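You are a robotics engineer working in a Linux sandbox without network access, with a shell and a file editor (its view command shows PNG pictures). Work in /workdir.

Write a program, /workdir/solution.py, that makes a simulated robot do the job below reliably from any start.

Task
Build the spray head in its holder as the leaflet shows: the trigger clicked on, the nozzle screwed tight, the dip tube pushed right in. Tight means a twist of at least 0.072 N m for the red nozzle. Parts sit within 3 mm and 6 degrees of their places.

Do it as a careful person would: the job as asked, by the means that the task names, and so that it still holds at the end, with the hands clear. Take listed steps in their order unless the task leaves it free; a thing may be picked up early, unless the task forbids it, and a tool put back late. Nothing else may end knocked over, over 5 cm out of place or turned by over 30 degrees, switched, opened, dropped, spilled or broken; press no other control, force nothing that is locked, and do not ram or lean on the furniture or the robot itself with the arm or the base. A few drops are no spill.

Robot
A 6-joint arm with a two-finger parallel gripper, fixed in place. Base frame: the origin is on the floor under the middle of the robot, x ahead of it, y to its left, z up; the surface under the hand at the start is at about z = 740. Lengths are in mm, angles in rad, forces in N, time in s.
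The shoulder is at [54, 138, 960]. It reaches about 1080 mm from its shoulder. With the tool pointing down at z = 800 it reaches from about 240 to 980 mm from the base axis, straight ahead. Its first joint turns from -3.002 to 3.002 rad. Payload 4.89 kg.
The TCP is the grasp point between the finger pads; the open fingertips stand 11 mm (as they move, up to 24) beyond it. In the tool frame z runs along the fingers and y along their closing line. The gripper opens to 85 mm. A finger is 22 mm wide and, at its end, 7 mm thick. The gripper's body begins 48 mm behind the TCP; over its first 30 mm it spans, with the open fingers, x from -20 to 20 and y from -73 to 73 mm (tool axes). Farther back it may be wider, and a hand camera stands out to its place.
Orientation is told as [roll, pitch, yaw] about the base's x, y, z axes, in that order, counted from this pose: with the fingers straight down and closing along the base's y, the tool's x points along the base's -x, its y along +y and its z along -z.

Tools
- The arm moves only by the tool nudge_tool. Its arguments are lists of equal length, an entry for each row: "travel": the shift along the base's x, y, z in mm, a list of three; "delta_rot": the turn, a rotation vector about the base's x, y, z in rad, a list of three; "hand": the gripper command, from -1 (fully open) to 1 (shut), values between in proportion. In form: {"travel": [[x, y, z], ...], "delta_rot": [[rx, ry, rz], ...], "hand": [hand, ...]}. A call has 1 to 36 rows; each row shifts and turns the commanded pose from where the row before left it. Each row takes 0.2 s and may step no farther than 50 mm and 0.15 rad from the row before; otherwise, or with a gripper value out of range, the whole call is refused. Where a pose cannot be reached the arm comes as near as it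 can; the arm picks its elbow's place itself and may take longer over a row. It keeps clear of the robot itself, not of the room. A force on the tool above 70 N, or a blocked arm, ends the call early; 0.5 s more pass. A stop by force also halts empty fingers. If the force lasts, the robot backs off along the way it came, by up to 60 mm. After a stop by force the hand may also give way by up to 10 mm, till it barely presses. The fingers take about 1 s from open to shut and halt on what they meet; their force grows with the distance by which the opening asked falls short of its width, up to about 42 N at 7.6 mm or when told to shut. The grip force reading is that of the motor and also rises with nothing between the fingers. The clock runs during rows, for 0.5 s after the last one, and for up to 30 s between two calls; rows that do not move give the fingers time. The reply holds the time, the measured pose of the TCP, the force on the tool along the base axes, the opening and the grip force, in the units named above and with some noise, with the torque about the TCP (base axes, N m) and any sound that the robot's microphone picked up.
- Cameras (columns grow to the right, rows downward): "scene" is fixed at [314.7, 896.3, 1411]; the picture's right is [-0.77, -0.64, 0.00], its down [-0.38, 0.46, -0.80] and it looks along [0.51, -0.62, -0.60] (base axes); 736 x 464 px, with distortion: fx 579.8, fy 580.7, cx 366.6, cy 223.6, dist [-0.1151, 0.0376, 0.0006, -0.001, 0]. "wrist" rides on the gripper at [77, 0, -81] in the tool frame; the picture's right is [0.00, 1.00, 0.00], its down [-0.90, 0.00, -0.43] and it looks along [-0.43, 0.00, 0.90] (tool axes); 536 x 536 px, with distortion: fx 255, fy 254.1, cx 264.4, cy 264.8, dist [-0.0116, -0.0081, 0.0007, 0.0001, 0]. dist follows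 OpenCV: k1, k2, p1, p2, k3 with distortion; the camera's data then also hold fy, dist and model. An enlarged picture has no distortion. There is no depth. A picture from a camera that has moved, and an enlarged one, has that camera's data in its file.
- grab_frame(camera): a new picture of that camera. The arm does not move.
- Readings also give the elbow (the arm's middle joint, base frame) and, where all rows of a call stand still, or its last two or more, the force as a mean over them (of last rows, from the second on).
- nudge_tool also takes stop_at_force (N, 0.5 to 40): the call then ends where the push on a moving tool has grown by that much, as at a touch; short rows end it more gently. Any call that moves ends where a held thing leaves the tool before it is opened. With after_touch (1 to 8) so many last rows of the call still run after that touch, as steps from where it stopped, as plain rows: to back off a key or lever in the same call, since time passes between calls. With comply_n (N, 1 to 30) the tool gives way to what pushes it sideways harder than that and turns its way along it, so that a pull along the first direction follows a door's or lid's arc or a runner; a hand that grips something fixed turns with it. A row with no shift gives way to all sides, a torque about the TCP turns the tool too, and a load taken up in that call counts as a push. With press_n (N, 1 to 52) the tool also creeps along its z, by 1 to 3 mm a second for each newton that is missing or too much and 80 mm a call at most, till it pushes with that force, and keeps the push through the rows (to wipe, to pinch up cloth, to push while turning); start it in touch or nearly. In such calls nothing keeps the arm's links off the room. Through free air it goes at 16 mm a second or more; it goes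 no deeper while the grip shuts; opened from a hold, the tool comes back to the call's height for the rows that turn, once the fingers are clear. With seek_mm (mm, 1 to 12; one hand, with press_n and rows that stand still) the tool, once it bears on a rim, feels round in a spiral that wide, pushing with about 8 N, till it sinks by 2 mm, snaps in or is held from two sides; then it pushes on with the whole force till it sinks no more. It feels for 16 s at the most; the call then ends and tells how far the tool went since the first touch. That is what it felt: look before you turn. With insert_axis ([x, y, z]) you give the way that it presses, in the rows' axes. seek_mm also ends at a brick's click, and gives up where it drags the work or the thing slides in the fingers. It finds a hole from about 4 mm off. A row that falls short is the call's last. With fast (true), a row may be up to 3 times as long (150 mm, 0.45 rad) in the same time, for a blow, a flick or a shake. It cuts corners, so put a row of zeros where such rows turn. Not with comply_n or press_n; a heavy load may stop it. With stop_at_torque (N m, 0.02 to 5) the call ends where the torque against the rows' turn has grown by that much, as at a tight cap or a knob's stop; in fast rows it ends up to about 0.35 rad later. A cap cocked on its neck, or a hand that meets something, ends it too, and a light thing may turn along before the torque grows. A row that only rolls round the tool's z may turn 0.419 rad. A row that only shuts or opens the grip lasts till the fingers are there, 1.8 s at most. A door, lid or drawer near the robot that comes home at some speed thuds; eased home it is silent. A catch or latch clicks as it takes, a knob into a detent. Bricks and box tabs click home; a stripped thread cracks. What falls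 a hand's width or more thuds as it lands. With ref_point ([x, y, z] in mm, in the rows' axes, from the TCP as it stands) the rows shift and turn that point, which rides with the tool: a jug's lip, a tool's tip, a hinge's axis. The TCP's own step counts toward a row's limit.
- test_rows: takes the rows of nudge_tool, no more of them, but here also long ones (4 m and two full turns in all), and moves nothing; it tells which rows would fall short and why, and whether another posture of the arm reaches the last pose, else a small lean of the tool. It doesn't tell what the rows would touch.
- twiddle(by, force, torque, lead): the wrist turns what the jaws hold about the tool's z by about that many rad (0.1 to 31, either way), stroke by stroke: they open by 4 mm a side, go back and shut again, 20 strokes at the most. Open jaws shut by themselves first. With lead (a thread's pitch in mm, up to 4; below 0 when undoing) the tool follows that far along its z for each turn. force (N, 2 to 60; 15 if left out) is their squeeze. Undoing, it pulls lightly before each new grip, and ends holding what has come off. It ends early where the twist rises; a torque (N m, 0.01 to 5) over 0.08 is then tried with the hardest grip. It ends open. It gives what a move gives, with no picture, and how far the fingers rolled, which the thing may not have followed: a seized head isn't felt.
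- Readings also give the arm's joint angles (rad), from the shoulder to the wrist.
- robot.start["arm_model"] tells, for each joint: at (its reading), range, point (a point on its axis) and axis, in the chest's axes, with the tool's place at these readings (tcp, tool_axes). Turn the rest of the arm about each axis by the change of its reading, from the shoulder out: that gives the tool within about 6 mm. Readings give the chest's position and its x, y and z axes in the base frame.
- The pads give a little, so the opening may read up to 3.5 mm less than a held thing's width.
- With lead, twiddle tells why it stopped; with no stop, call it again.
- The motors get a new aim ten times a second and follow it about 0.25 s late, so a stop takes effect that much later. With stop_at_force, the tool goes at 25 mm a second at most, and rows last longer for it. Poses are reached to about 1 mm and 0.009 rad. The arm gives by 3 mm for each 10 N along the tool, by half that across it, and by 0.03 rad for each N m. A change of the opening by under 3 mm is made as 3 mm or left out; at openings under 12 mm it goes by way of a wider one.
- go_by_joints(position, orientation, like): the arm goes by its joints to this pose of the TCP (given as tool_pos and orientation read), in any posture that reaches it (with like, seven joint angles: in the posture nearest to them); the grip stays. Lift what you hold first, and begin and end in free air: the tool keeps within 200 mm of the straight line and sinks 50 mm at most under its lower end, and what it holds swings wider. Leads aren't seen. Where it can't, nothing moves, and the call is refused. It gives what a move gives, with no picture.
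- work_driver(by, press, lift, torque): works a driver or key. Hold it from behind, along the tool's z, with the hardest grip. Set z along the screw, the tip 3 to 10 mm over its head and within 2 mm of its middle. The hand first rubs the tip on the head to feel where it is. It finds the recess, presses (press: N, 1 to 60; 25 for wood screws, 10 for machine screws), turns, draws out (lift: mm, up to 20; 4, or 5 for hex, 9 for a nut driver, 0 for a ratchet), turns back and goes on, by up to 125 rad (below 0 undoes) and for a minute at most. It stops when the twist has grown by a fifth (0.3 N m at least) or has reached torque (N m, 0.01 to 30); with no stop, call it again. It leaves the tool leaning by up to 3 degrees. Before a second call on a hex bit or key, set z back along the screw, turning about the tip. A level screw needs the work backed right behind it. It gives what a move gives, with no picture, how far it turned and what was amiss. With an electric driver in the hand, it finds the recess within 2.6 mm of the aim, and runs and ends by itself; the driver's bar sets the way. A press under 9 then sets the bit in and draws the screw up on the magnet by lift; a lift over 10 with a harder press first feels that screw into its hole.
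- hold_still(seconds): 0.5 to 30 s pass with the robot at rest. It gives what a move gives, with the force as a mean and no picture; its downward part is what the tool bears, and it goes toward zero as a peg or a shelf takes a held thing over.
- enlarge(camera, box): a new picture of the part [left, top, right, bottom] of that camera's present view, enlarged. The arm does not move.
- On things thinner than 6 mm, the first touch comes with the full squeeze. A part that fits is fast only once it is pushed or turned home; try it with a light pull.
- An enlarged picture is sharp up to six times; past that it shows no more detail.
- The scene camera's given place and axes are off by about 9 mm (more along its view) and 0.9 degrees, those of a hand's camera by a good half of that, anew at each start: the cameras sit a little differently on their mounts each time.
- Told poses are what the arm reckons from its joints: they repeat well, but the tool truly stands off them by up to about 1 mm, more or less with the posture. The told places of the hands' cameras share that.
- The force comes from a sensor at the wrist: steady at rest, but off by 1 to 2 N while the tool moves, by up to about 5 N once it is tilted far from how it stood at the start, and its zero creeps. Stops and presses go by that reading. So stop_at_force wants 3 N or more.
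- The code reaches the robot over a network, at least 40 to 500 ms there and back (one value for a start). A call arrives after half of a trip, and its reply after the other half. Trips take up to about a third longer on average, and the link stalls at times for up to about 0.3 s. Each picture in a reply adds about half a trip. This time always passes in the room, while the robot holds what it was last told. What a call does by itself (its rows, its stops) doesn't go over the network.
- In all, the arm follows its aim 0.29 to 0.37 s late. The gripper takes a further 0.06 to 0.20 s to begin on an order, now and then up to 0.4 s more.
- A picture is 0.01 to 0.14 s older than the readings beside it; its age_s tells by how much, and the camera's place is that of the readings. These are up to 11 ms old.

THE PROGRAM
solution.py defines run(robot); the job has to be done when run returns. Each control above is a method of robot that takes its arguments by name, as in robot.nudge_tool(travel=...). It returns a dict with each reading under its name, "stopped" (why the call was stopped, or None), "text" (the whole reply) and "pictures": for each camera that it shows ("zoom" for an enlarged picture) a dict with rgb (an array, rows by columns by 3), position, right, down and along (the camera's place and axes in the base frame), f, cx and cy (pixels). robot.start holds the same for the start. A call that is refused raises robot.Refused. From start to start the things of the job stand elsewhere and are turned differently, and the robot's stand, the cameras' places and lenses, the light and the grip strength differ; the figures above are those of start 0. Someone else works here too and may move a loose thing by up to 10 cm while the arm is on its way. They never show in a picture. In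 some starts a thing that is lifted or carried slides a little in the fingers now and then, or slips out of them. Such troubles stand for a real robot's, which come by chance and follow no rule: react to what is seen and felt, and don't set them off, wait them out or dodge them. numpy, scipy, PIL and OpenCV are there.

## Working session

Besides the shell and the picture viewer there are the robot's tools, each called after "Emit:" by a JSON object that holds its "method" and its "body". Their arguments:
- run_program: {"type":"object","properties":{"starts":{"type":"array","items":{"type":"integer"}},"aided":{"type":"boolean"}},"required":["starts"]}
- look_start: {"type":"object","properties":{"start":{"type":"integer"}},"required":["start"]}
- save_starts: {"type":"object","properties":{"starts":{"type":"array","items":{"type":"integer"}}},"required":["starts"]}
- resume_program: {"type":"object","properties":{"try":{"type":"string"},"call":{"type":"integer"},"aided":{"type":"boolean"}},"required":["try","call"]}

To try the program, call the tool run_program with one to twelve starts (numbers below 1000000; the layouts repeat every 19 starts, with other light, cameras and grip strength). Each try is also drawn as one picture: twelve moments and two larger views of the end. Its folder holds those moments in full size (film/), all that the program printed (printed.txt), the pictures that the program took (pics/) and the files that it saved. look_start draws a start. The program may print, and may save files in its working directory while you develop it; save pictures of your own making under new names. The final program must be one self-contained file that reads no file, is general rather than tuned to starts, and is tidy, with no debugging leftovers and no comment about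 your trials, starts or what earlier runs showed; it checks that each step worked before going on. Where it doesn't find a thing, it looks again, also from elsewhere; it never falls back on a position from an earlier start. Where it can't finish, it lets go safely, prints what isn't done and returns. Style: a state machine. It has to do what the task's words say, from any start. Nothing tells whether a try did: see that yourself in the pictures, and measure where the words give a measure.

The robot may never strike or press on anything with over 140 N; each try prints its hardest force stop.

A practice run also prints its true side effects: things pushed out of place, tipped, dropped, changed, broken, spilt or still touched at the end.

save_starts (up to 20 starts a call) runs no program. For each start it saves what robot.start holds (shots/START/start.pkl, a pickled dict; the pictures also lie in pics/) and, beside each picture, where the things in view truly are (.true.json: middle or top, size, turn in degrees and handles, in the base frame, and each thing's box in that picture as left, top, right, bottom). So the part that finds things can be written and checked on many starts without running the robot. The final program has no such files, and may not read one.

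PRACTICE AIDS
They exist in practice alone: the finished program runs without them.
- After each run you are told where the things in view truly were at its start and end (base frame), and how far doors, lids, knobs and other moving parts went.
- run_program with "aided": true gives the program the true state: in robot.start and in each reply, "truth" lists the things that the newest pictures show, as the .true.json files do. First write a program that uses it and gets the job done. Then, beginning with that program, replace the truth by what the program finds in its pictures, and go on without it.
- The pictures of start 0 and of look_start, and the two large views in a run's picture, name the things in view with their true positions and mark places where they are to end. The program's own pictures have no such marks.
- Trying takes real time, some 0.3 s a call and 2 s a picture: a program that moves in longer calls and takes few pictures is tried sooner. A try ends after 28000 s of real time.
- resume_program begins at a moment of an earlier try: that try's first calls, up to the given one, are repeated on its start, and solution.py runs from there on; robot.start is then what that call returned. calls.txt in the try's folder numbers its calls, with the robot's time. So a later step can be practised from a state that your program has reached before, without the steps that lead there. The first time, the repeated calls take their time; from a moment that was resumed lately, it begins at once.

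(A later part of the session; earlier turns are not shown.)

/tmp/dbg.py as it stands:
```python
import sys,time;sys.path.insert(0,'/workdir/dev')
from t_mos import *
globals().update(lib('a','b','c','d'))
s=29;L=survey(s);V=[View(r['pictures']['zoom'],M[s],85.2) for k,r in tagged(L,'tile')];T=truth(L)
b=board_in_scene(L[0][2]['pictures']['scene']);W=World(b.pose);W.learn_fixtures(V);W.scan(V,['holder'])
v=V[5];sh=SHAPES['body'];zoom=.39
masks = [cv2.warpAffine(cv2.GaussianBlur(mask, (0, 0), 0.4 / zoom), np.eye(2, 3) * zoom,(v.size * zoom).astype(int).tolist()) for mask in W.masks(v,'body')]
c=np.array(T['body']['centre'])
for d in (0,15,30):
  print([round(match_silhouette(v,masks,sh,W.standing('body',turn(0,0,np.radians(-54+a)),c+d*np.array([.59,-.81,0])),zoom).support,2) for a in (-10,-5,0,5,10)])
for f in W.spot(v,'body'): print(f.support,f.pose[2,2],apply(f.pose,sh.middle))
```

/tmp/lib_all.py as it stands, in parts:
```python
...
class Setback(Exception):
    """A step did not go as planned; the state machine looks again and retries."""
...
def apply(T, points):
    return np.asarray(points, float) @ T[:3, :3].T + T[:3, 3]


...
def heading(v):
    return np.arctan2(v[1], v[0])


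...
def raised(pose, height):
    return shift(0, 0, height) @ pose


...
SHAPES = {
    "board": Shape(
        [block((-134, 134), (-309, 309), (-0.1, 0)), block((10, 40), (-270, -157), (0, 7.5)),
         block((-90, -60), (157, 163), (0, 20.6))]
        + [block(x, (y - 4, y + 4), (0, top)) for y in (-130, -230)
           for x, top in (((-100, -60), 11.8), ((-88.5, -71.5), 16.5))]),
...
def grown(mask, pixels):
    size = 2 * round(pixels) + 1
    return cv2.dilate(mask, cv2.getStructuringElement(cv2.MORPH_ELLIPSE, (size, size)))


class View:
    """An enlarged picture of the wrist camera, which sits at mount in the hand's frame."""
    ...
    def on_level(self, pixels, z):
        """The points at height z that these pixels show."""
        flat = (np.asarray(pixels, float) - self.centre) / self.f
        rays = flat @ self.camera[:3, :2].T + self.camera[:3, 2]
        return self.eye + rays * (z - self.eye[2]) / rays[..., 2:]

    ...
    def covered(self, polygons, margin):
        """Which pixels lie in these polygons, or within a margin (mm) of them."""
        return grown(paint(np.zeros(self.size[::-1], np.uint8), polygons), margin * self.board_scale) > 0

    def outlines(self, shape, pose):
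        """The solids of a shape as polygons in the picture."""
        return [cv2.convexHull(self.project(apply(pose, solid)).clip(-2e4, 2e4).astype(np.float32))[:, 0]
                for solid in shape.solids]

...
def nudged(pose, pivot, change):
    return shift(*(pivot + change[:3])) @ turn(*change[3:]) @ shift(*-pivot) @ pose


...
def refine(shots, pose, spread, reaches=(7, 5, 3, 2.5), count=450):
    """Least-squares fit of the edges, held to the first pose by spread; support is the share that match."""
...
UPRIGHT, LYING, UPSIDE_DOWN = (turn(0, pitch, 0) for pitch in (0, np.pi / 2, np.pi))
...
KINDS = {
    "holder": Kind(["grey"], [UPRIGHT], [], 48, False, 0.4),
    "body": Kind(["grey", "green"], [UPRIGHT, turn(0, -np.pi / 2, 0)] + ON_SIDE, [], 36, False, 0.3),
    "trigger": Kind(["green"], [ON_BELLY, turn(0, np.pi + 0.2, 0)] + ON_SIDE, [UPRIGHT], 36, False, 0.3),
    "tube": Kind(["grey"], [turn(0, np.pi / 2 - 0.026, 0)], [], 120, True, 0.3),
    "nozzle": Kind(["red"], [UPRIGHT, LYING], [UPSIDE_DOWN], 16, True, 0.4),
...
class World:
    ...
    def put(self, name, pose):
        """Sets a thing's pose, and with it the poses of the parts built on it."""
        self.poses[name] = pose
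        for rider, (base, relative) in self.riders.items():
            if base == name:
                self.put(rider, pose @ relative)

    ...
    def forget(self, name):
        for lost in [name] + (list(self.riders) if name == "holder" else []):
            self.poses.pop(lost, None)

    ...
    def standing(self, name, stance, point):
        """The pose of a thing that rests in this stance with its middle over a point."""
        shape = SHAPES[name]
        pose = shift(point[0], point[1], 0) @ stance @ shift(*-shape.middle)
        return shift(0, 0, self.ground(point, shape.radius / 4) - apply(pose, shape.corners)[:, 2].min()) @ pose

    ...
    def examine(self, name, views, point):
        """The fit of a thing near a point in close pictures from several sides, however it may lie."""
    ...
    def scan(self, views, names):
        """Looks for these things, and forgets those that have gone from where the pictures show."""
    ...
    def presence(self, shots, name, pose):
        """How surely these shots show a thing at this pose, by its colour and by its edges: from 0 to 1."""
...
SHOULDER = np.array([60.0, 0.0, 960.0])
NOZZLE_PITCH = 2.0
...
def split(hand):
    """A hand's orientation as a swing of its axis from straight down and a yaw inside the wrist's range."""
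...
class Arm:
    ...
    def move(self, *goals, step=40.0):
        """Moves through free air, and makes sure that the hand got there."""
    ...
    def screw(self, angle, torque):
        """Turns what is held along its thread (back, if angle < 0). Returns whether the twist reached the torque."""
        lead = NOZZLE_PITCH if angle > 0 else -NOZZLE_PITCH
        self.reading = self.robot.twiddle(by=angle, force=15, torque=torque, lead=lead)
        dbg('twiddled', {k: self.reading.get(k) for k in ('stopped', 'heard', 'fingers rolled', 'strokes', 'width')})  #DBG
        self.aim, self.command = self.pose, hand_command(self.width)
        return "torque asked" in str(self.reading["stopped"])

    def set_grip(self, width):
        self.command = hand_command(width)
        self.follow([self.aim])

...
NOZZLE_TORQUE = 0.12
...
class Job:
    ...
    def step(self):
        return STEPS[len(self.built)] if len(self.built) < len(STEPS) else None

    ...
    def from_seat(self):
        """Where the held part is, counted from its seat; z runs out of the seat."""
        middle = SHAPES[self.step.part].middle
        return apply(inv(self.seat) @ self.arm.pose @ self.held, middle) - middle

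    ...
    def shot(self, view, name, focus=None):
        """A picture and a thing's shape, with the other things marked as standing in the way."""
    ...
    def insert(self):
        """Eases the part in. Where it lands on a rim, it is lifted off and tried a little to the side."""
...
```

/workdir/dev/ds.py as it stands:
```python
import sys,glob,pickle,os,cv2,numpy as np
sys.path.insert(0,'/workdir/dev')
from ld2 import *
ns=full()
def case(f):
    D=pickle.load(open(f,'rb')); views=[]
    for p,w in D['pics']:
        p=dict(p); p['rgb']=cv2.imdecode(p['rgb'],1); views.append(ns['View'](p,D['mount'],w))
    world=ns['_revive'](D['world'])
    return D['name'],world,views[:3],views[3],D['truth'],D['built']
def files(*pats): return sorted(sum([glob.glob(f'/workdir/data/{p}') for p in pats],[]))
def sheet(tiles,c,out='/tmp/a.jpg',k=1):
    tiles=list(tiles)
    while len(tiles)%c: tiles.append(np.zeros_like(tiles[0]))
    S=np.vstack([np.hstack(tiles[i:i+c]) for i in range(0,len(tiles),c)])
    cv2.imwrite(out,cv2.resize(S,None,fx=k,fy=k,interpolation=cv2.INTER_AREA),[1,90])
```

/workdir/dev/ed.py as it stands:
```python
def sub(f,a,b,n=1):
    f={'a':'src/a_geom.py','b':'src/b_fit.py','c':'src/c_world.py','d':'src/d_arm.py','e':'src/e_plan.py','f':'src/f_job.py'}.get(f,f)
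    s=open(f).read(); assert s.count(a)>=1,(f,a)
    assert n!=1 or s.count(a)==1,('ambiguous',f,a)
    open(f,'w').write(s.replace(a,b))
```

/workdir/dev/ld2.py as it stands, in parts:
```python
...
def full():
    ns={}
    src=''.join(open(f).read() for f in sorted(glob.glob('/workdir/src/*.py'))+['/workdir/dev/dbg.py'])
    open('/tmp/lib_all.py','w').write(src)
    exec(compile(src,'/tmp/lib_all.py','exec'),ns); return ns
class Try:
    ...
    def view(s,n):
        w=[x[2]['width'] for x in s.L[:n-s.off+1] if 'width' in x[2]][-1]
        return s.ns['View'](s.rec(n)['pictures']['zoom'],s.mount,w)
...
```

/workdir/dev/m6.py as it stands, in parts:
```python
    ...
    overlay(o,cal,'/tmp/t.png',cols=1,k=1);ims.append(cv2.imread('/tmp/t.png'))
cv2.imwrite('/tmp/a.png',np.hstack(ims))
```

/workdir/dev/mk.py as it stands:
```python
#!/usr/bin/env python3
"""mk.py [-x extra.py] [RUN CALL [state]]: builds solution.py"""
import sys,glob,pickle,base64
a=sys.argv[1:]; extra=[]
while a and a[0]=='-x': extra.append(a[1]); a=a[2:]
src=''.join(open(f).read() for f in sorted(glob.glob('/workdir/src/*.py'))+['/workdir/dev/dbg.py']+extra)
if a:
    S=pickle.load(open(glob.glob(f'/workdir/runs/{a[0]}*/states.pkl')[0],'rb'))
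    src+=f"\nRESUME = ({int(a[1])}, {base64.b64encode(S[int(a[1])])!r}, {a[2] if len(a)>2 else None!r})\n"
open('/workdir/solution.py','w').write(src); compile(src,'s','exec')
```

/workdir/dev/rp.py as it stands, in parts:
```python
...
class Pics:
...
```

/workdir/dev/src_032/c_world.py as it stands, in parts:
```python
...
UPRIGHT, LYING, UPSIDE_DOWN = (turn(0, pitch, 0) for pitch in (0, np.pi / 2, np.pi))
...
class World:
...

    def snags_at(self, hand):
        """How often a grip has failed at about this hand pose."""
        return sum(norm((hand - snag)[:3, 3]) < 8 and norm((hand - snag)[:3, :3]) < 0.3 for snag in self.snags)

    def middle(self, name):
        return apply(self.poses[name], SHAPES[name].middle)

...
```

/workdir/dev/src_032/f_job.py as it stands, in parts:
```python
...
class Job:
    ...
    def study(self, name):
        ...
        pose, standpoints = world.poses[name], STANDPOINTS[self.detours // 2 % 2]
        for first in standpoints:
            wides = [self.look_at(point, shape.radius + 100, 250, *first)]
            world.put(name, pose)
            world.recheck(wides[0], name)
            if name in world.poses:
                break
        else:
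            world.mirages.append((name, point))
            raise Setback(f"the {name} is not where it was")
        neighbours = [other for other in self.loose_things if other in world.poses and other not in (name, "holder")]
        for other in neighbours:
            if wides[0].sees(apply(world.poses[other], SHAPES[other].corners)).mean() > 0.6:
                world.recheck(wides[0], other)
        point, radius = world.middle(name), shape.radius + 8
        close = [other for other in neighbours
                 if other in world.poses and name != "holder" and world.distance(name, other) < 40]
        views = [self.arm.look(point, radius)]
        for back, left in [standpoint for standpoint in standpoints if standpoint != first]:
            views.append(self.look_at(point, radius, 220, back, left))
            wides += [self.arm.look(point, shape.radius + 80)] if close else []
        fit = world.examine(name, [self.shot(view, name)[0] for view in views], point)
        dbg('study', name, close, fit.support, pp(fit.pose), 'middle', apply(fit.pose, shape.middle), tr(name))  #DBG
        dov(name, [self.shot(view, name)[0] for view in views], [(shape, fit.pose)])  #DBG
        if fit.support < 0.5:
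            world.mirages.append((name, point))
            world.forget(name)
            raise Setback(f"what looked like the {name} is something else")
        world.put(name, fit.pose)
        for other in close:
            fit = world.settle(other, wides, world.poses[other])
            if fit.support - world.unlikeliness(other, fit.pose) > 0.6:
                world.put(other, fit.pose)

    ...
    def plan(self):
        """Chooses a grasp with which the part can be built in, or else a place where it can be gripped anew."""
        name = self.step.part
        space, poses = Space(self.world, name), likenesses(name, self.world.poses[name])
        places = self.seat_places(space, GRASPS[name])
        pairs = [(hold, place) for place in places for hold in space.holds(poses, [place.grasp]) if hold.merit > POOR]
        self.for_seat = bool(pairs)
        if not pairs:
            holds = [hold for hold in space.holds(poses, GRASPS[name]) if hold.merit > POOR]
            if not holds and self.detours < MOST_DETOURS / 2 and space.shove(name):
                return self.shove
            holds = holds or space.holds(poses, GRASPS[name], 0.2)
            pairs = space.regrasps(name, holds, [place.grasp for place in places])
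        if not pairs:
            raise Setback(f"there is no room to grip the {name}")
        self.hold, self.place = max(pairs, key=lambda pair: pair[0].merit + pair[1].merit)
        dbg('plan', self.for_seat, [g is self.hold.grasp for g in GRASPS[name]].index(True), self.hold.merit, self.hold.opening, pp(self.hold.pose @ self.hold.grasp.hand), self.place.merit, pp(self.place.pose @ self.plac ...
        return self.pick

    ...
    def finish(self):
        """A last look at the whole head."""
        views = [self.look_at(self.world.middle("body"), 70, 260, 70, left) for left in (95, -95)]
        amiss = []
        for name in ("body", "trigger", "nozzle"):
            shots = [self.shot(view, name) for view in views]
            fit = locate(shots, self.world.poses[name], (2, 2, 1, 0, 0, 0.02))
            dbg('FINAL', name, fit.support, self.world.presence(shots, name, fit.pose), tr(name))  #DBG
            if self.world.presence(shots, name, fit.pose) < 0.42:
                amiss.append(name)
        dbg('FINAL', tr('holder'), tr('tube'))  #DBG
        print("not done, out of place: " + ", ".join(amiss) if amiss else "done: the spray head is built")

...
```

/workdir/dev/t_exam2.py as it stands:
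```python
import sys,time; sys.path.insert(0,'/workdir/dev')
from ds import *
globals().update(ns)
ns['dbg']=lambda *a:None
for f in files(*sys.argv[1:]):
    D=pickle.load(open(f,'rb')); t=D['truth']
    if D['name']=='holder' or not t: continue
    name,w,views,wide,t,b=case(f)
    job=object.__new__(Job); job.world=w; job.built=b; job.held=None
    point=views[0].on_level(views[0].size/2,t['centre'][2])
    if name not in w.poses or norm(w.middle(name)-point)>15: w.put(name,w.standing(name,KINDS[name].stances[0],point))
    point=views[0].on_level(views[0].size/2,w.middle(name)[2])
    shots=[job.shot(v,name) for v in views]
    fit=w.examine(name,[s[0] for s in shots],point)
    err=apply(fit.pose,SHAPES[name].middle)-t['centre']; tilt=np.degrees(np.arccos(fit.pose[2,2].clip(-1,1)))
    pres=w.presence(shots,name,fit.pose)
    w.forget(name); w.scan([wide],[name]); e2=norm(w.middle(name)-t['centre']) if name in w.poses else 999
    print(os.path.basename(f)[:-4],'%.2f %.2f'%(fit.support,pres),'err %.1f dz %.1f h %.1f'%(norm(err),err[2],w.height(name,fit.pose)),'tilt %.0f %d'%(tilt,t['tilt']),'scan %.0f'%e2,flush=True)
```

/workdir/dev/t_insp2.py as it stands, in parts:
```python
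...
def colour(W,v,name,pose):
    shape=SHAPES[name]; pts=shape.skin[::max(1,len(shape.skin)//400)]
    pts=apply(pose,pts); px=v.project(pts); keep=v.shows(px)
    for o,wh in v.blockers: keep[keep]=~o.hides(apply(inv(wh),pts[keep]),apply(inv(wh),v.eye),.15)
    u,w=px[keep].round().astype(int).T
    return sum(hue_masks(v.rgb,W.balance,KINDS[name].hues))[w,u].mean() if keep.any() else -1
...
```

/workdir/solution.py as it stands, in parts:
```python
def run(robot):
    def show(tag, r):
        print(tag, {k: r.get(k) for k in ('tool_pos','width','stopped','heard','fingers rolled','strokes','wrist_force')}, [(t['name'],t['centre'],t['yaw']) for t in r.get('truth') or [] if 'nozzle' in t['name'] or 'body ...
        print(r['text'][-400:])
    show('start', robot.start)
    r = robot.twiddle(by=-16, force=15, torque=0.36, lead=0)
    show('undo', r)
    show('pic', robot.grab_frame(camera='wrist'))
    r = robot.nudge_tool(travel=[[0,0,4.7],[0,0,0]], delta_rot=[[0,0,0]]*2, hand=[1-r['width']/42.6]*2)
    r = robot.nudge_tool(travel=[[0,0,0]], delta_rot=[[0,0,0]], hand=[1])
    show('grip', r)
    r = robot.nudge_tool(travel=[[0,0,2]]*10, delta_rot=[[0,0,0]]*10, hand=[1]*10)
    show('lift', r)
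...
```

```bash
cd /workdir && cat runs/033_start210/printed.txt | head -3 | cut -c1-300; python3 - <<'E'
import sys; sys.path.insert(0,'dev')
from ed import sub
# nozzle
sub('d','''        """Turns what is held along its thread (back, if angle < 0). Returns whether the twist reached the torque."""
        lead = NOZZLE_PITCH if angle > 0 else -NOZZLE_PITCH
''','''        """Turns what is held (back, if angle < 0). Returns after what turn the twist reached the torque, or else 0."""
        lead = NOZZLE_PITCH if angle > 0 else 0  # undoing with a lead pulls, and the head lies loose in its holder
''')
sub('d','''        return "torque asked" in str(self.reading["stopped"])
''','''        return self.reading["fingers rolled"] if "torque asked" in str(self.reading["stopped"]) else 0
''')
sub('f','''            if step.part == "nozzle" and self.from_seat[2] < step.loose - 1:
                arm.screw(-20, 3 * NOZZLE_TORQUE)
                arm.set_grip(0)
''','''            if step.part == "nozzle" and self.from_seat[2] < step.entered:
                arm.screw(-1.3 * NOZZLE_TURN, 3 * NOZZLE_TORQUE)
                arm.move(raised(arm.aim, max(step.loose - self.from_seat[2], 0)))
                arm.set_grip(0)
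''')
sub('f','''        self.fastened = self.arm.screw(25, NOZZLE_TORQUE) or self.arm.screw(15, NOZZLE_TORQUE)
''','''        """Screws the nozzle tight. A twist that comes much too early means that it is cocked."""
        self.fastened = self.arm.screw(2 * NOZZLE_TURN, NOZZLE_TORQUE) > NOZZLE_TURN / 2
''')
sub('f','''NOZZLE_TORQUE = 0.12
''','''NOZZLE_TORQUE = 0.12
NOZZLE_TURN = 4 * np.pi  # the length of its thread
''')
# inspection
sub('f','''                    and norm(across) < 3 and norm(along) < 2.2 and offset[2, 2] > np.cos(0.1)):
''','''                    and norm(across) < 3 and -4.5 < along[0] < 2.2 + home[2, 2] and offset[2, 2] > np.cos(0.1)):
''')
# viewpoints
sub('e','''        """A hand pose from which the camera sees a point; it backs toward the robot as far as need be."""
        yaw = heading(point - SHOULDER) - 0.15
        for more, lean in product(range(0, 300, 15), (0, 0.15, 0.3, 0.45, 0.6)):
''','''        """A hand pose from which the camera sees a point; it shifts toward the robot, or else away, as need be."""
        yaw = heading(point - SHOULDER) - 0.15
        for more, lean in product([*range(0, 300, 15), *range(-15, -150, -15)], (0, 0.15, 0.3, 0.45, 0.6)):
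''')
# grounding
sub('c','''        """A pose, put exactly into the stance that it is close to, and onto the ground if it is close to that."""
        kind = KINDS[name]
''','''        """A pose, put exactly into the stance that it is close to, and onto the ground if it is close to that."""
        kind, sunk = KINDS[name], 0
''')
sub('c','''                pose = nudged(pose, apply(pose, SHAPES[name].middle), np.r_[0, 0, 0, np.cross(now, target)])
                height = self.height(name, pose)
                if abs(height) > 3.5:
                    return refine(shots, pose, (2, 2, 2, 0, 0, 0.05)).pose
                return refine(shots, raised(pose, -height), (2, 2, 0, 0, 0, 0.05)).pose
        return pose
''','''                pose = nudged(pose, apply(pose, SHAPES[name].middle), np.r_[0, 0, 0, np.cross(now, target)])
                sunk = 3.5
        height = self.height(name, pose)
        if -sunk < height < 3.5:
            return refine(shots, raised(pose, -height), (2, 2, 0, 0, 0, 0.05)).pose
        return refine(shots, pose, (2, 2, 2, 0, 0, 0.05)).pose
''')
# masks
sub('c','''    def unsure(self, view, name):
        """The pixels where colour tells nothing about a thing, for they show the fingers or something like it."""
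        hues, polygons = KINDS[name].hues, view.outlines(view.fingers, view.hand)
        for other, pose in self.poses.items():
            alike = "grey" in hues or other in KINDS and set(hues) & set(KINDS[other].hues)
            if other == "leaflet" or alike and other not in (name, "holder"):
                polygons += view.outlines(SHAPES[other], pose)[other == "board":]
        return view.covered(polygons, 2)
''','''    def cover(self, view, names):
        """The pixels that show the fingers or one of these things; of the board, only what is fixed on it."""
        polygons = view.outlines(view.fingers, view.hand)
        for name in self.poses.keys() & names:
            polygons += view.outlines(SHAPES[name], self.poses[name])[name == "board":]
        return view.covered(polygons, 2)

    def unsure(self, view, name):
        """The pixels where colour tells nothing about a thing, for they show something of the same colour."""
        alike = {other for other, kind in KINDS.items() if set(kind.hues) & set(KINDS[name].hues)}
        return self.cover(view, alike - {name, "holder"} | {"leaflet"})
''')
sub('c','''        if name == "spring":  # it mirrors its surroundings, but is dark between its coils
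            masks = [np.maximum(masks[0], np.float32(0.5) * (grey < 0.7 * around))]
''','''        patches = grown(1 - grown(1 - masks[0], 0.6 * max(scale, 1)), 0.6 * max(scale, 1))
        if name == "spring":  # it mirrors its surroundings, but is dark between its coils
            masks = [np.maximum(masks[0], np.float32(0.5) * (grey < 0.7 * around))]
        if hues[0] == "grey":  # the rims of coloured things make thin grey lines
            masks[0] = np.where(self.cover(view, self.poses.keys() - {name, "holder"}), patches, masks[0])
''')
E
wc -l /tmp/base_*.txt; python3 - <<'E'
import sys; sys.path.insert(0,'/workdir/dev')
from ld2 import *; from rp import *
ns=full(); globals().update(ns); ns['dov']=lambda *a:None
np.set_printoptions(precision=2,suppress=True,linewidth=220)
ns['dbg']=lambda *a: print(*a)
T=Try(ns,'032_start210'); P=Pics('031_start210')
job=T.job(65); w=job.world; w.forget('spring')
ims=[]
for n in (78,82,62):
    v=View(P.pic(n),T.mount,85)
    m=w.masks(v,'spring')[0]
    ims.append(np.uint8(np.dstack([m,m,m])*255))
    w.scan([v],['spring'])
cv2.imwrite('/tmp/a.png',np.hstack(ims))
# the false springs
for grp in ([83,85,88],[93,95,98],[113,115,118]):
    job=T.job(65); w=job.world
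    views=[View(P.pic(n),T.mount,85) for n in grp]
    point=views[0].on_level(views[0].size/2,750); w.put('spring',w.standing('spring',UPRIGHT,point))
    shots=[job.shot(v,'spring') for v in views]
    fit=w.examine('spring',[s[0] for s in shots],point)
    print(grp,fit.support,apply(fit.pose,SHAPES['spring'].middle),w.presence(shots,'spring',fit.pose))
E
```

```text
start {'tool_pos': [630.5, 235.3, 867.5], 'width': 32.0, 'stopped': 'the twist at the wrist rose to the torque asked for', 'heard': None, 'fingers rolled': 12.863, 'strokes': 7, 'wrist_force': [0.0, 0.4, 0.2]} [('pump body', [616.0, 256.0, 809.0], 126.0), ('red nozzle', [631.0, 236.0, 844.0], 155.0)
orce: [0.0, 0.4, 0.2]
mean force: [-0.01, 0.34, 0.04]
  215 /tmp/base_spring.txt
  149 /tmp/base_tube.txt
  364 total
  scan spring ['0.33+0.93@[650.  22.]', '0.32+0.83@[653.  22.]', '0.32+0.83@[653.  22.]'] 
  scan spring ['0.64+0.76@[653.  26.]', '0.64+0.83@[654.  26.]', '0.61+0.78@[653.  25.]', '0.29+0.75@[743. -34.]', '0.29+0.74@[743. -33.]'] 
  scan spring ['0.70+0.85@[637. -10.]', '0.63+0.72@[637. -11.]', '0.63+0.66@[637. -11.]', '0.50+0.62@[637. -12.]', '0.50+0.49@[636. -12.]'] 
  examine ['-6.34(0.05/-1.0/-3)', '-6.12(0.13/0.5/0)', '-6.18(0.12/1.0/-2)', '-6.76(0.12/-0.7/-8)', '-6.95(0.17/-0.3/-10)', '-6.03(0.23/0.1/1)', '-5.98(0.27/-0.1/-1)']
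[83, 85, 88] 0.26666456515635917 [743.73 -33.73 754.3 ] 0.035031848
  examine ['-5.83(0.30/1.0/-1)', '-6.17(0.27/-0.3/-5)', '-6.86(0.26/1.0/-12)', '-5.89(0.36/0.0/-3)', '-6.10(0.11/1.0/-2)', '-6.21(0.29/1.0/-5)']
[93, 95, 98] 0.2979736723645381 [761.76  -5.67 746.8 ] 0.0
  examine ['-6.71(0.25/1.0/-10)', '-6.50(0.25/-0.1/-8)', '-5.97(0.26/0.3/-3)', '-6.37(0.29/-0.1/-7)', '-6.53(0.28/-0.1/-9)', '-6.65(0.41/0.1/-11)', '-6.53(0.35/0.0/-9)']
[113, 115, 118] 0.2627137278194551 [755.27  -4.94 749.  ] 0.02108963
```

```bash
cd /workdir && (OMP_NUM_THREADS=1 python3 dev/t_exam2.py 'spring*' > /tmp/new_spring.txt 2>&1 &) ; (OMP_NUM_THREADS=1 python3 dev/t_exam2.py 'tube_02[5-9]*' 'tube_03*' 'body_02[5-9]*' 'body_03*' > /tmp/new_tube.txt 2>&1 &); sort -k3,3n /tmp/base_spring.txt | head -14; sort -k3,3n /tmp/base_tube.txt | head -8; echo; awk '$5>3.5 || $NF>8' /tmp/base_spring.txt /tmp/base_tube.txt; sleep 500;  wc -l /tmp/new_*.txt
```

```text
spring_027s77_170 0.00 0.00 err 897.6 dz 702.3 h 0.0 tilt 90 90 scan 900
spring_027s77_234 0.00 0.00 err 899.8 dz 702.3 h 0.0 tilt 90 90 scan 898
spring_025s64_160 0.19 0.11 err 531.7 dz 13.5 h 29.3 tilt 60 0 scan 529
spring_025s64_250 0.25 0.13 err 514.9 dz -18.4 h 0.0 tilt 90 0 scan 522
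spring_025s64_180 0.19 0.15 err 508.8 dz -18.4 h -0.0 tilt 90 0 scan 510
spring_025s64_305 0.30 0.15 err 515.7 dz -18.4 h 0.0 tilt 90 0 scan 522
spring_025s64_353 0.23 0.15 err 526.1 dz -18.4 h -0.0 tilt 90 0 scan 526
spring_027s77_302 0.15 0.16 err 816.7 dz 753.9 h 58.7 tilt 75 90 scan 772
spring_027s77_150 0.36 0.18 err 892.3 dz 702.3 h -0.0 tilt 90 90 scan 892
spring_027s77_382 0.25 0.18 err 848.3 dz 714.5 h 12.2 tilt 90 90 scan 872
spring_025s64_285 0.56 0.21 err 97.6 dz -2.9 h 6.8 tilt 90 0 scan 103
spring_027s77_130 0.41 0.22 err 910.2 dz 719.0 h 16.7 tilt 90 90 scan 889
spring_022s41_266 0.21 0.23 err 519.9 dz 21.4 h 21.8 tilt 90 90 scan 528
spring_027s77_194 0.40 0.23 err 903.3 dz 702.3 h -0.0 tilt 90 90 scan 902
body_025s64_31 0.80 0.57 err 0.7 dz -0.3 h 0.0 tilt 0 0 scan 1
body_030s99_31 0.76 0.57 err 0.5 dz -0.3 h -0.0 tilt 0 0 scan 1
body_028s80_31 0.78 0.58 err 0.4 dz -0.3 h -0.0 tilt 0 0 scan 1
body_028s90_31 0.82 0.58 err 0.7 dz -0.3 h 0.0 tilt 0 0 scan 1
body_030s109_31 0.79 0.59 err 1.0 dz -0.3 h 0.0 tilt 0 0 scan 1
body_027s71_130 0.73 0.60 err 1.0 dz -0.3 h 0.0 tilt 0 0 scan 1
body_025s60_44 0.83 0.61 err 2.9 dz -0.3 h -0.0 tilt 0 0 scan 3
body_025s69_31 0.87 0.61 err 1.3 dz -0.3 h -0.0 tilt 0 0 scan 2

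spring_022s41_266 0.21 0.23 err 519.9 dz 21.4 h 21.8 tilt 90 90 scan 528
spring_025s60_252 0.65 0.38 err 3.3 dz -0.4 h -0.0 tilt 90 90 scan 9
spring_025s64_160 0.19 0.11 err 531.7 dz 13.5 h 29.3 tilt 60 0 scan 529
spring_025s64_180 0.19 0.15 err 508.8 dz -18.4 h -0.0 tilt 90 0 scan 510
spring_025s64_200 0.42 0.28 err 281.5 dz 1.9 h 20.3 tilt 90 0 scan 284
spring_025s64_250 0.25 0.13 err 514.9 dz -18.4 h 0.0 tilt 90 0 scan 522
spring_025s64_285 0.56 0.21 err 97.6 dz -2.9 h 6.8 tilt 90 0 scan 103
spring_025s64_305 0.30 0.15 err 515.7 dz -18.4 h 0.0 tilt 90 0 scan 522
spring_025s64_353 0.23 0.15 err 526.1 dz -18.4 h -0.0 tilt 90 0 scan 526
spring_027s77_130 0.41 0.22 err 910.2 dz 719.0 h 16.7 tilt 90 90 scan 889
spring_027s77_150 0.36 0.18 err 892.3 dz 702.3 h -0.0 tilt 90 90 scan 892
spring_027s77_170 0.00 0.00 err 897.6 dz 702.3 h 0.0 tilt 90 90 scan 900
spring_027s77_194 0.40 0.23 err 903.3 dz 702.3 h -0.0 tilt 90 90 scan 902
spring_027s77_214 0.31 0.23 err 892.7 dz 703.5 h 0.0 tilt 0 90 scan 892
spring_027s77_234 0.00 0.00 err 899.8 dz 702.3 h 0.0 tilt 90 90 scan 898
spring_027s77_258 0.41 0.24 err 903.2 dz 702.3 h -0.0 tilt 90 90 scan 902
spring_027s77_278 0.41 0.35 err 902.5 dz 718.3 h 14.8 tilt 79 90 scan 889
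spring_027s77_302 0.15 0.16 err 816.7 dz 753.9 h 58.7 tilt 75 90 scan 772
spring_027s77_322 0.38 0.23 err 853.9 dz 711.5 h 9.2 tilt 90 90 scan 873
spring_027s77_342 0.35 0.28 err 870.7 dz 702.3 h -0.0 tilt 90 90 scan 839
spring_027s77_362 0.26 0.25 err 845.0 dz 716.3 h 14.0 tilt 90 90 scan 831
spring_027s77_382 0.25 0.18 err 848.3 dz 714.5 h 12.2 tilt 90 90 scan 872
spring_028s90_94 0.79 0.47 err 0.6 dz -0.0 h 0.1 tilt 179 0 scan 999
body_025s60_103 0.83 0.74 err 3.8 dz -2.5 h -2.3 tilt 91 92 scan 2
body_025s60_90 0.74 0.71 err 4.2 dz -3.0 h -2.8 tilt 91 92 scan 3
body_025s63_104 0.75 0.70 err 2.0 dz 1.3 h 9.9 tilt 102 102 scan 41
body_025s63_112 0.66 0.68 err 1.8 dz 1.0 h 9.6 tilt 102 102 scan 20
body_025s63_120 0.74 0.69 err 1.9 dz 1.3 h 9.9 tilt 102 102 scan 20
body_025s63_128 0.69 0.69 err 2.0 dz 1.4 h 10.0 tilt 102 102 scan 20
body_025s63_136 0.68 0.68 err 1.6 dz 0.7 h 9.2 tilt 102 102 scan 20
body_025s63_144 0.74 0.70 err 2.1 dz 1.3 h 9.9 tilt 102 102 scan 20
body_025s63_152 0.72 0.68 err 2.0 dz 1.1 h 9.8 tilt 102 102 scan 20
body_025s63_160 0.74 0.70 err 1.8 dz 1.3 h 9.9 tilt 102 102 scan 20
body_025s63_90 0.66 0.66 err 1.4 dz 1.1 h 9.6 tilt 105 105 scan 20
body_027s72_72 0.79 0.70 err 1.5 dz 0.9 h 35.2 tilt 0 0 scan 35
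body_027s84_57 0.75 0.73 err 1.1 dz 0.9 h 7.8 tilt 95 95 scan 14
body_028s91_117 0.65 0.64 err 2.2 dz 0.9 h 1.4 tilt 105 106 scan 14
body_028s91_139 0.69 0.64 err 2.2 dz 1.0 h 1.5 tilt 105 106 scan 25
body_028s91_161 0.78 0.68 err 2.4 dz 1.0 h 1.6 tilt 105 106 scan 31
body_028s91_176 0.77 0.69 err 2.1 dz 0.7 h 1.1 tilt 105 106 scan 27
body_028s91_80 0.72 0.66 err 2.4 dz 1.2 h 1.2 tilt 112 113 scan 18
body_028s91_95 0.74 0.68 err 2.2 dz 0.7 h 1.3 tilt 105 106 scan 31
tube_025s60_1043 0.92 0.75 err 3.2 dz -2.2 h -1.9 tilt 98 8 scan 12
tube_025s60_1068 0.88 0.77 err 3.8 dz -2.2 h -2.4 tilt 96 49 scan 10
tube_027s74_455 0.92 0.80 err 0.9 dz -0.0 h -0.5 tilt 89 16 scan 9
tube_027s84_526 0.90 0.72 err 1.1 dz 1.1 h 9.9 tilt 90 0 scan 11
tube_028s79_415 0.86 0.74 err 1.0 dz 0.9 h 1.0 tilt 98 8 scan 12
tube_028s85_338 0.90 0.74 err 1.9 dz 1.1 h 0.8 tilt 98 26 scan 11
tube_030s103_396 0.93 0.75 err 0.5 dz -0.4 h 8.5 tilt 90 0 scan 10
  102 /tmp/new_spring.txt
   71 /tmp/new_tube.txt
  173 total
```

```bash
cd /workdir && sleep 560; wc -l /tmp/new_*.txt
```

```text
  215 /tmp/new_spring.txt
  146 /tmp/new_tube.txt
  361 total
```

```bash
cd /workdir && (OMP_NUM_THREADS=1 python3 dev/t_exam2.py 'pin_02[5-9]*' 'pin_03*' 'nozzle_02[57]*' 'piston_02[57]*' 'trigger_02[578]*' > /tmp/new_rest.txt 2>&1 &) ; sleep 20; python3 - <<'E'
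import numpy as np
def rd(*fs):
    D={}
    for f in fs:
        for l in open(f):
            p=l.split(); D[p[0]]=dict(sup=float(p[1]),pres=float(p[2]),err=float(p[4]),dz=float(p[6]),h=float(p[8]),tilt=float(p[10]),scan=float(p[-1]))
    return D
B=rd('/tmp/base_spring.txt','/tmp/base_tube.txt'); N=rd('/tmp/new_spring.txt','/tmp/new_tube.txt')
for k in B:
    if k not in N: continue
    b,n=B[k],N[k]
    if b['err']<50 and (abs(b['err']-n['err'])>1.0 or abs(b['scan']-n['scan'])>5 or abs(b['sup']-n['sup'])>.1 or abs(abs(b['tilt']-90)-abs(n['tilt']-90))>6): print(k,b,n,sep='\n   ')
for part in ('spring','tube','body'):
    for D in (B,N):
        v=[x for k,x in D.items() if k.startswith(part) and x['err']<50]
        print(part,len(v),'err',np.mean([x['err'] for x in v]).round(2),'dz',np.mean([x['dz'] for x in v]).round(2),np.std([x['dz'] for x in v]).round(2),np.max([x['dz'] for x in v]),'minpres',sorted(x['pres'] for x in v)[:5])
print([(k,x['sup'],x['pres']) for k,x in N.items() if x['err']>50 and x['sup']>.45])
E
```

```text
spring_022s39_66
   {'sup': 0.66, 'pres': 0.53, 'err': 0.9, 'dz': -0.5, 'h': -0.0, 'tilt': 0.0, 'scan': 3.0}
   {'sup': 0.67, 'pres': 0.57, 'err': 0.6, 'dz': 0.1, 'h': 0.0, 'tilt': 173.0, 'scan': 3.0}
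spring_024s41_151
   {'sup': 0.74, 'pres': 0.63, 'err': 1.8, 'dz': 1.7, 'h': 1.8, 'tilt': 176.0, 'scan': 4.0}
   {'sup': 0.74, 'pres': 0.58, 'err': 0.7, 'dz': -0.1, 'h': 0.0, 'tilt': 176.0, 'scan': 4.0}
spring_025s68_111
   {'sup': 0.74, 'pres': 0.57, 'err': 1.6, 'dz': 1.5, 'h': 1.6, 'tilt': 176.0, 'scan': 1.0}
   {'sup': 0.74, 'pres': 0.56, 'err': 0.5, 'dz': -0.1, 'h': -0.0, 'tilt': 176.0, 'scan': 1.0}
spring_032s210_72
   {'sup': 0.65, 'pres': 0.56, 'err': 0.7, 'dz': -0.5, 'h': -0.0, 'tilt': 0.0, 'scan': 5.0}
   {'sup': 0.74, 'pres': 0.58, 'err': 1.8, 'dz': -1.4, 'h': -1.0, 'tilt': 179.0, 'scan': 4.0}
tube_028s80_274
   {'sup': 0.91, 'pres': 0.75, 'err': 1.9, 'dz': 1.6, 'h': 1.8, 'tilt': 89.0, 'scan': 1.0}
   {'sup': 0.91, 'pres': 0.66, 'err': 0.8, 'dz': -0.2, 'h': 0.0, 'tilt': 89.0, 'scan': 1.0}
spring 194 err 1.46 dz -0.37 0.54 1.7 minpres [0.29, 0.33, 0.33, 0.33, 0.33]
spring 194 err 1.42 dz -0.49 0.28 0.4 minpres [0.29, 0.33, 0.33, 0.33, 0.33]
tube 77 err 1.52 dz 0.53 0.85 2.1 minpres [0.68, 0.69, 0.7, 0.7, 0.7]
tube 50 err 1.17 dz -0.18 0.54 1.3 minpres [0.64, 0.66, 0.68, 0.69, 0.7]
body 100 err 1.26 dz 0.04 0.71 1.4 minpres [0.57, 0.57, 0.58, 0.58, 0.59]
body 100 err 1.22 dz -0.15 0.61 1.4 minpres [0.56, 0.57, 0.57, 0.57, 0.57]
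[('spring_025s64_285', 0.56, 0.21)]
```

```bash
cd /workdir && python3 - <<'E'
import sys; sys.path.insert(0,'dev')
from ed import sub
sub('c','''    def snags_at(self, hand):
''','''    def dismiss(self, name, point):
        """Forgets a thing, and notes that looking for it at this point led nowhere."""
        self.mirages.append((name, point))
        self.forget(name)

    def snags_at(self, hand):
''')
sub('f','''            world.mirages.append((name, point))
            raise Setback(f"the {name} is not where it was")
''','''            world.dismiss(name, point)
            raise Setback(f"the {name} is not where it was")
''')
sub('f','''        fit = world.examine(name, [self.shot(view, name)[0] for view in views], point)
''','''        shots = [self.shot(view, name) for view in views]
        fit = world.examine(name, [view for view, _ in shots], point)
''')
sub('f','''        if fit.support < 0.5:
            world.mirages.append((name, point))
            world.forget(name)
''','''        if fit.support < 0.5 or world.presence(shots, name, fit.pose) < 0.15:
            world.dismiss(name, point)
''')
sub('f','''        if not pairs:
            raise Setback(f"there is no room to grip the {name}")
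''','''        if not pairs:
            self.world.dismiss(name, self.world.middle(name))
            raise Setback(f"there is no room to grip the {name}")
''')
sub('c','''        kind, sunk = KINDS[name], 0
        for stance in kind.stances + kind.postures if name not in ("trigger", "tube") else []:
''','''        kind, sunk = KINDS[name], 0
        stances = [UPRIGHT, LYING, UPSIDE_DOWN] if kind.is_round else kind.stances
        for stance in stances if name not in ("trigger", "tube") else []:
''')
E
sed -n '/def levelled/,$p' src/c_world.py; sleep 420; wc -l /tmp/new_rest.txt; sort -k3,3n /tmp/new_rest.txt | head -8; awk '$5>3.0' /tmp/new_rest.txt
```

```text
    def levelled(self, name, shots, pose):
        """A pose, put exactly into the stance that it is close to, and onto the ground if it is close to that."""
        kind, sunk = KINDS[name], 0
        stances = [UPRIGHT, LYING, UPSIDE_DOWN] if kind.is_round else kind.stances
        for stance in stances if name not in ("trigger", "tube") else []:
            if kind.is_round:
                target = unit(pose[:3, 2] * (1, 1, 0) + 1e-9) if stance is LYING else stance[:3, 2]
                now = pose[:3, 2]
            else:
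                target, now = UP, pose[:3, :3] @ stance[2, :3]
            if angle_between(now, target) < (0.17 if name == "spring" else 0.06):
                pose = nudged(pose, apply(pose, SHAPES[name].middle), np.r_[0, 0, 0, np.cross(now, target)])
                sunk = 3.5
        height = self.height(name, pose)
        if -sunk < height < 3.5:
            return refine(shots, raised(pose, -height), (2, 2, 0, 0, 0, 0.05)).pose
        return refine(shots, pose, (2, 2, 2, 0, 0, 0.05)).pose
139 /tmp/new_rest.txt
piston_025s60_485 0.77 0.44 err 2.7 dz -0.5 h -0.0 tilt 0 0 scan 3
piston_025s60_396 0.65 0.45 err 2.7 dz -0.5 h -0.0 tilt 0 0 scan 3
piston_025s60_650 0.71 0.46 err 3.1 dz -0.5 h -0.0 tilt 0 0 scan 3
piston_027s75_159 0.63 0.46 err 1.0 dz 0.3 h 0.0 tilt 90 90 scan 1
nozzle_025s60_886 0.81 0.47 err 3.1 dz 0.2 h 0.0 tilt 90 90 scan 3
pin_025s60_780 0.68 0.48 err 3.0 dz -0.3 h -0.0 tilt 0 0 scan 3
piston_025s68_171 0.81 0.48 err 0.6 dz -0.5 h -0.0 tilt 0 0 scan 1
piston_025s61_248 0.84 0.49 err 1.0 dz -0.5 h -0.0 tilt 0 0 scan 1
nozzle_025s60_886 0.81 0.47 err 3.1 dz 0.2 h 0.0 tilt 90 90 scan 3
nozzle_025s60_909 0.83 0.59 err 3.3 dz 0.2 h -0.0 tilt 90 90 scan 3
nozzle_025s60_934 0.73 0.59 err 3.2 dz -0.3 h 0.0 tilt 0 0 scan 3
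piston_025s60_437 0.68 0.57 err 3.2 dz -0.4 h -0.0 tilt 90 90 scan 3
piston_025s60_460 0.77 0.51 err 3.2 dz -0.7 h -0.0 tilt 90 90 scan 3
piston_025s60_650 0.71 0.46 err 3.1 dz -0.5 h -0.0 tilt 0 0 scan 3
trigger_025s60_684 0.80 0.68 err 3.6 dz -2.2 h -0.8 tilt 1 0 scan 3
trigger_025s60_708 0.84 0.68 err 3.6 dz -2.3 h -1.5 tilt 21 21 scan 3
trigger_025s60_721 0.83 0.69 err 3.3 dz -2.0 h -1.2 tilt 22 21 scan 3
```

```bash
cd /workdir && cat > dev/hook_noz.py <<'E'


# ---- development only: has the first inspection of the nozzle fail
_inspect, _once = Job.inspect, []
def _failing_inspect(self):
    if self.step.part == "nozzle" and not _once:
        _once.append(1); self.fastened = False
    return _inspect(self)
_failing_inspect.__name__ = 'inspect'
Job.inspect = _failing_inspect
E
grep "STATE.*nozzle" runs/032_start210/debug.txt | tail -4; python3 dev/mk.py -x dev/hook_noz.py 032_start210 334 release
```

```text
[330] STATE insert nozzle t=587 cpu=83
[333] STATE screw_nozzle nozzle t=594 cpu=83
[334] STATE release nozzle t=654 cpu=83
[336] STATE inspect nozzle t=657 cpu=83
```

Emit:
{"method": "resume_program", "body": {"try": "032_start210", "call": 334, "aided": true}}

```text
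start 210: the program ran to its end; ended at 991 s after 123 calls; force stops 0; side effects: none; picture: runs/034_start210/film.png
truly, at the start (base frame, mm): spray head holder middle [586.0, 299.0, 772.0], turned 125.0 degrees; pump body middle [741.0, 481.0, 785.0], turned 73.0 degrees; steel spring middle [636.0, -9.0, 756.0], turned 131.0 degrees; blue piston middle [742.0, 185.0, 761.0], turned -160.0 degrees; orange swirl pin middle [672.0, 77.0, 759.0], turned -151.0 degrees; white dip tube middle [539.0, 62.0, 762.0], turned 46.0 degrees; green trigger middle [572.0, 468.0, 757.0], turned -12.0 degrees; red nozzle middle [743.0, 1.0, 760.0], turned -143.0 degrees
truly, at the end (base frame, mm): spray head holder middle [587.0, 299.0, 772.0], turned 125.0 degrees; pump body middle [617.0, 256.0, 809.0], turned 125.0 degrees; blue piston middle [618.0, 255.0, 819.0], turned 146.0 degrees; white dip tube middle [559.0, 338.0, 789.0], turned 125.0 degrees; green trigger middle [613.0, 262.0, 834.0], turned 125.0 degrees; red nozzle middle [632.0, 235.0, 844.0], turned -58.0 degrees; blue work board middle [620.0, 270.0, 755.0], turned -90.0 degrees; leaflet middle [907.0, 234.0, 873.0], turned -84.0 degrees
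setback: the nozzle is not home
done: the spray head is built
```

```bash
cd /workdir && grep -E "STATE|twidd|AFTER|insert|in hand|gripped" runs/034_start210/debug.txt | cut -c1-200 | head -40; python3 dev/mk.py -x dev/hook_drop.py
```

```text
[334] STATE release nozzle t=654 cpu=2
[336] STATE inspect nozzle t=657 cpu=2
[343] AFTER nozzle 0.614 0.681 [-0.67 -0.17] [-0.26] 0.035 False TRUE [631.0, 236.0, 844.0] yaw 155.0 tilt 0 TRUE [616.0, 256.0, 809.0] yaw 126.0 tilt 0
[349] AFTER nozzle 0.856 0.729 [-0.14 -0.11] [-0.18] 0.005 False TRUE [631.0, 236.0, 844.0] yaw 155.0 tilt 0 TRUE [616.0, 256.0, 809.0] yaw 126.0 tilt 0
[349] STATE plan nozzle t=676 cpu=6
[349] STATE pick nozzle t=676 cpu=6
[356] gripped 20.8 of 21.0 short 0.0 standoff 23 [-0.5  0.4  0.4] [-0.06, -0.1, 0.01]
[357] twiddled {'stopped': None, 'heard': None, 'fingers rolled': -16.336, 'strokes': 7, 'width': 31.7}
[361] STATE carry nozzle t=760 cpu=7
[362] in hand nozzle 0.54 [ 1.46 -0.15  0.  ] [0.01 0.   0.  ]
[362] in hand nozzle 0.96 [ 0.45 -0.03  1.36] [ 0.01 -0.01 -0.  ]
[365] in hand nozzle 0.4 [-1.65  0.27 -0.  ] [-0.01  0.    0.  ]
[365] in hand nozzle 0.96 [-0.08  0.03 -1.99] [-0.    0.01  0.  ]
[368] in hand nozzle 0.99 [ 0.01 -0.03 -0.  ] [0. 0. 0.]
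[368] in hand nozzle 0.99 [ 0.07 -0.01 -0.08] [-0. -0. -0.]
[370] STATE insert nozzle t=770 cpu=8
[373] insert 0 0 0 out 3.855 [0.1 0.2 0.5]
[373] STATE screw_nozzle nozzle t=778 cpu=8
[374] twiddled {'stopped': 'the twist at the wrist rose to the torque asked for', 'heard': None, 'fingers rolled': 12.863, 'strokes': 7, 'width': 30.7}
[374] STATE release nozzle t=837 cpu=9
[376] STATE inspect nozzle t=840 cpu=9
[383] AFTER nozzle 0.687 0.697 [0.06 0.18] [-0.09] 0.032 True TRUE [631.0, 236.0, 844.0] yaw -57.0 tilt 0 TRUE [616.0, 256.0, 809.0] yaw 126.0 tilt 0
[383] STATE find tube t=850 cpu=10
[390] STATE plan tube t=859 cpu=18
[390] STATE pick tube t=859 cpu=20
[397] gripped 6.0 of 6 short 0.0 standoff 15 [0.2 0.6 0.1] [-0.04, -0.01, 0.02]
[398] STATE put_down tube t=883 cpu=20
[405] STATE find tube t=900 cpu=21
[413] STATE plan tube t=911 cpu=31
[413] STATE pick tube t=911 cpu=31
[420] gripped 5.7 of 6 short 0.0 standoff 15 [0.3 0.1 0.2] [-0.01, 0.03, 0.04]
[421] STATE carry tube t=936 cpu=31
[423] in hand tube 0.74 [ 0.32  0.04 -0.  ] [-0.  0. -0.]
[423] in hand tube 0.62 [1.02 0.02 0.99] [-0.01 -0.03 -0.  ]
[427] in hand tube 0.7 [-0.02 -0.01 -0.  ] [-0.01 -0.   -0.  ]
[427] in hand tube 0.77 [ 0.71 -0.09  1.07] [-0.02 -0.03 -0.  ]
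[431] in hand tube 0.77 [-0.01 -0.02  0.  ] [ 0. -0. -0.]
[431] in hand tube 0.78 [ 0.01 -0.01  0.03] [-0. -0. -0.]
[433] STATE lay_tube tube t=951 cpu=35
[436] STATE insert tube t=957 cpu=35
```

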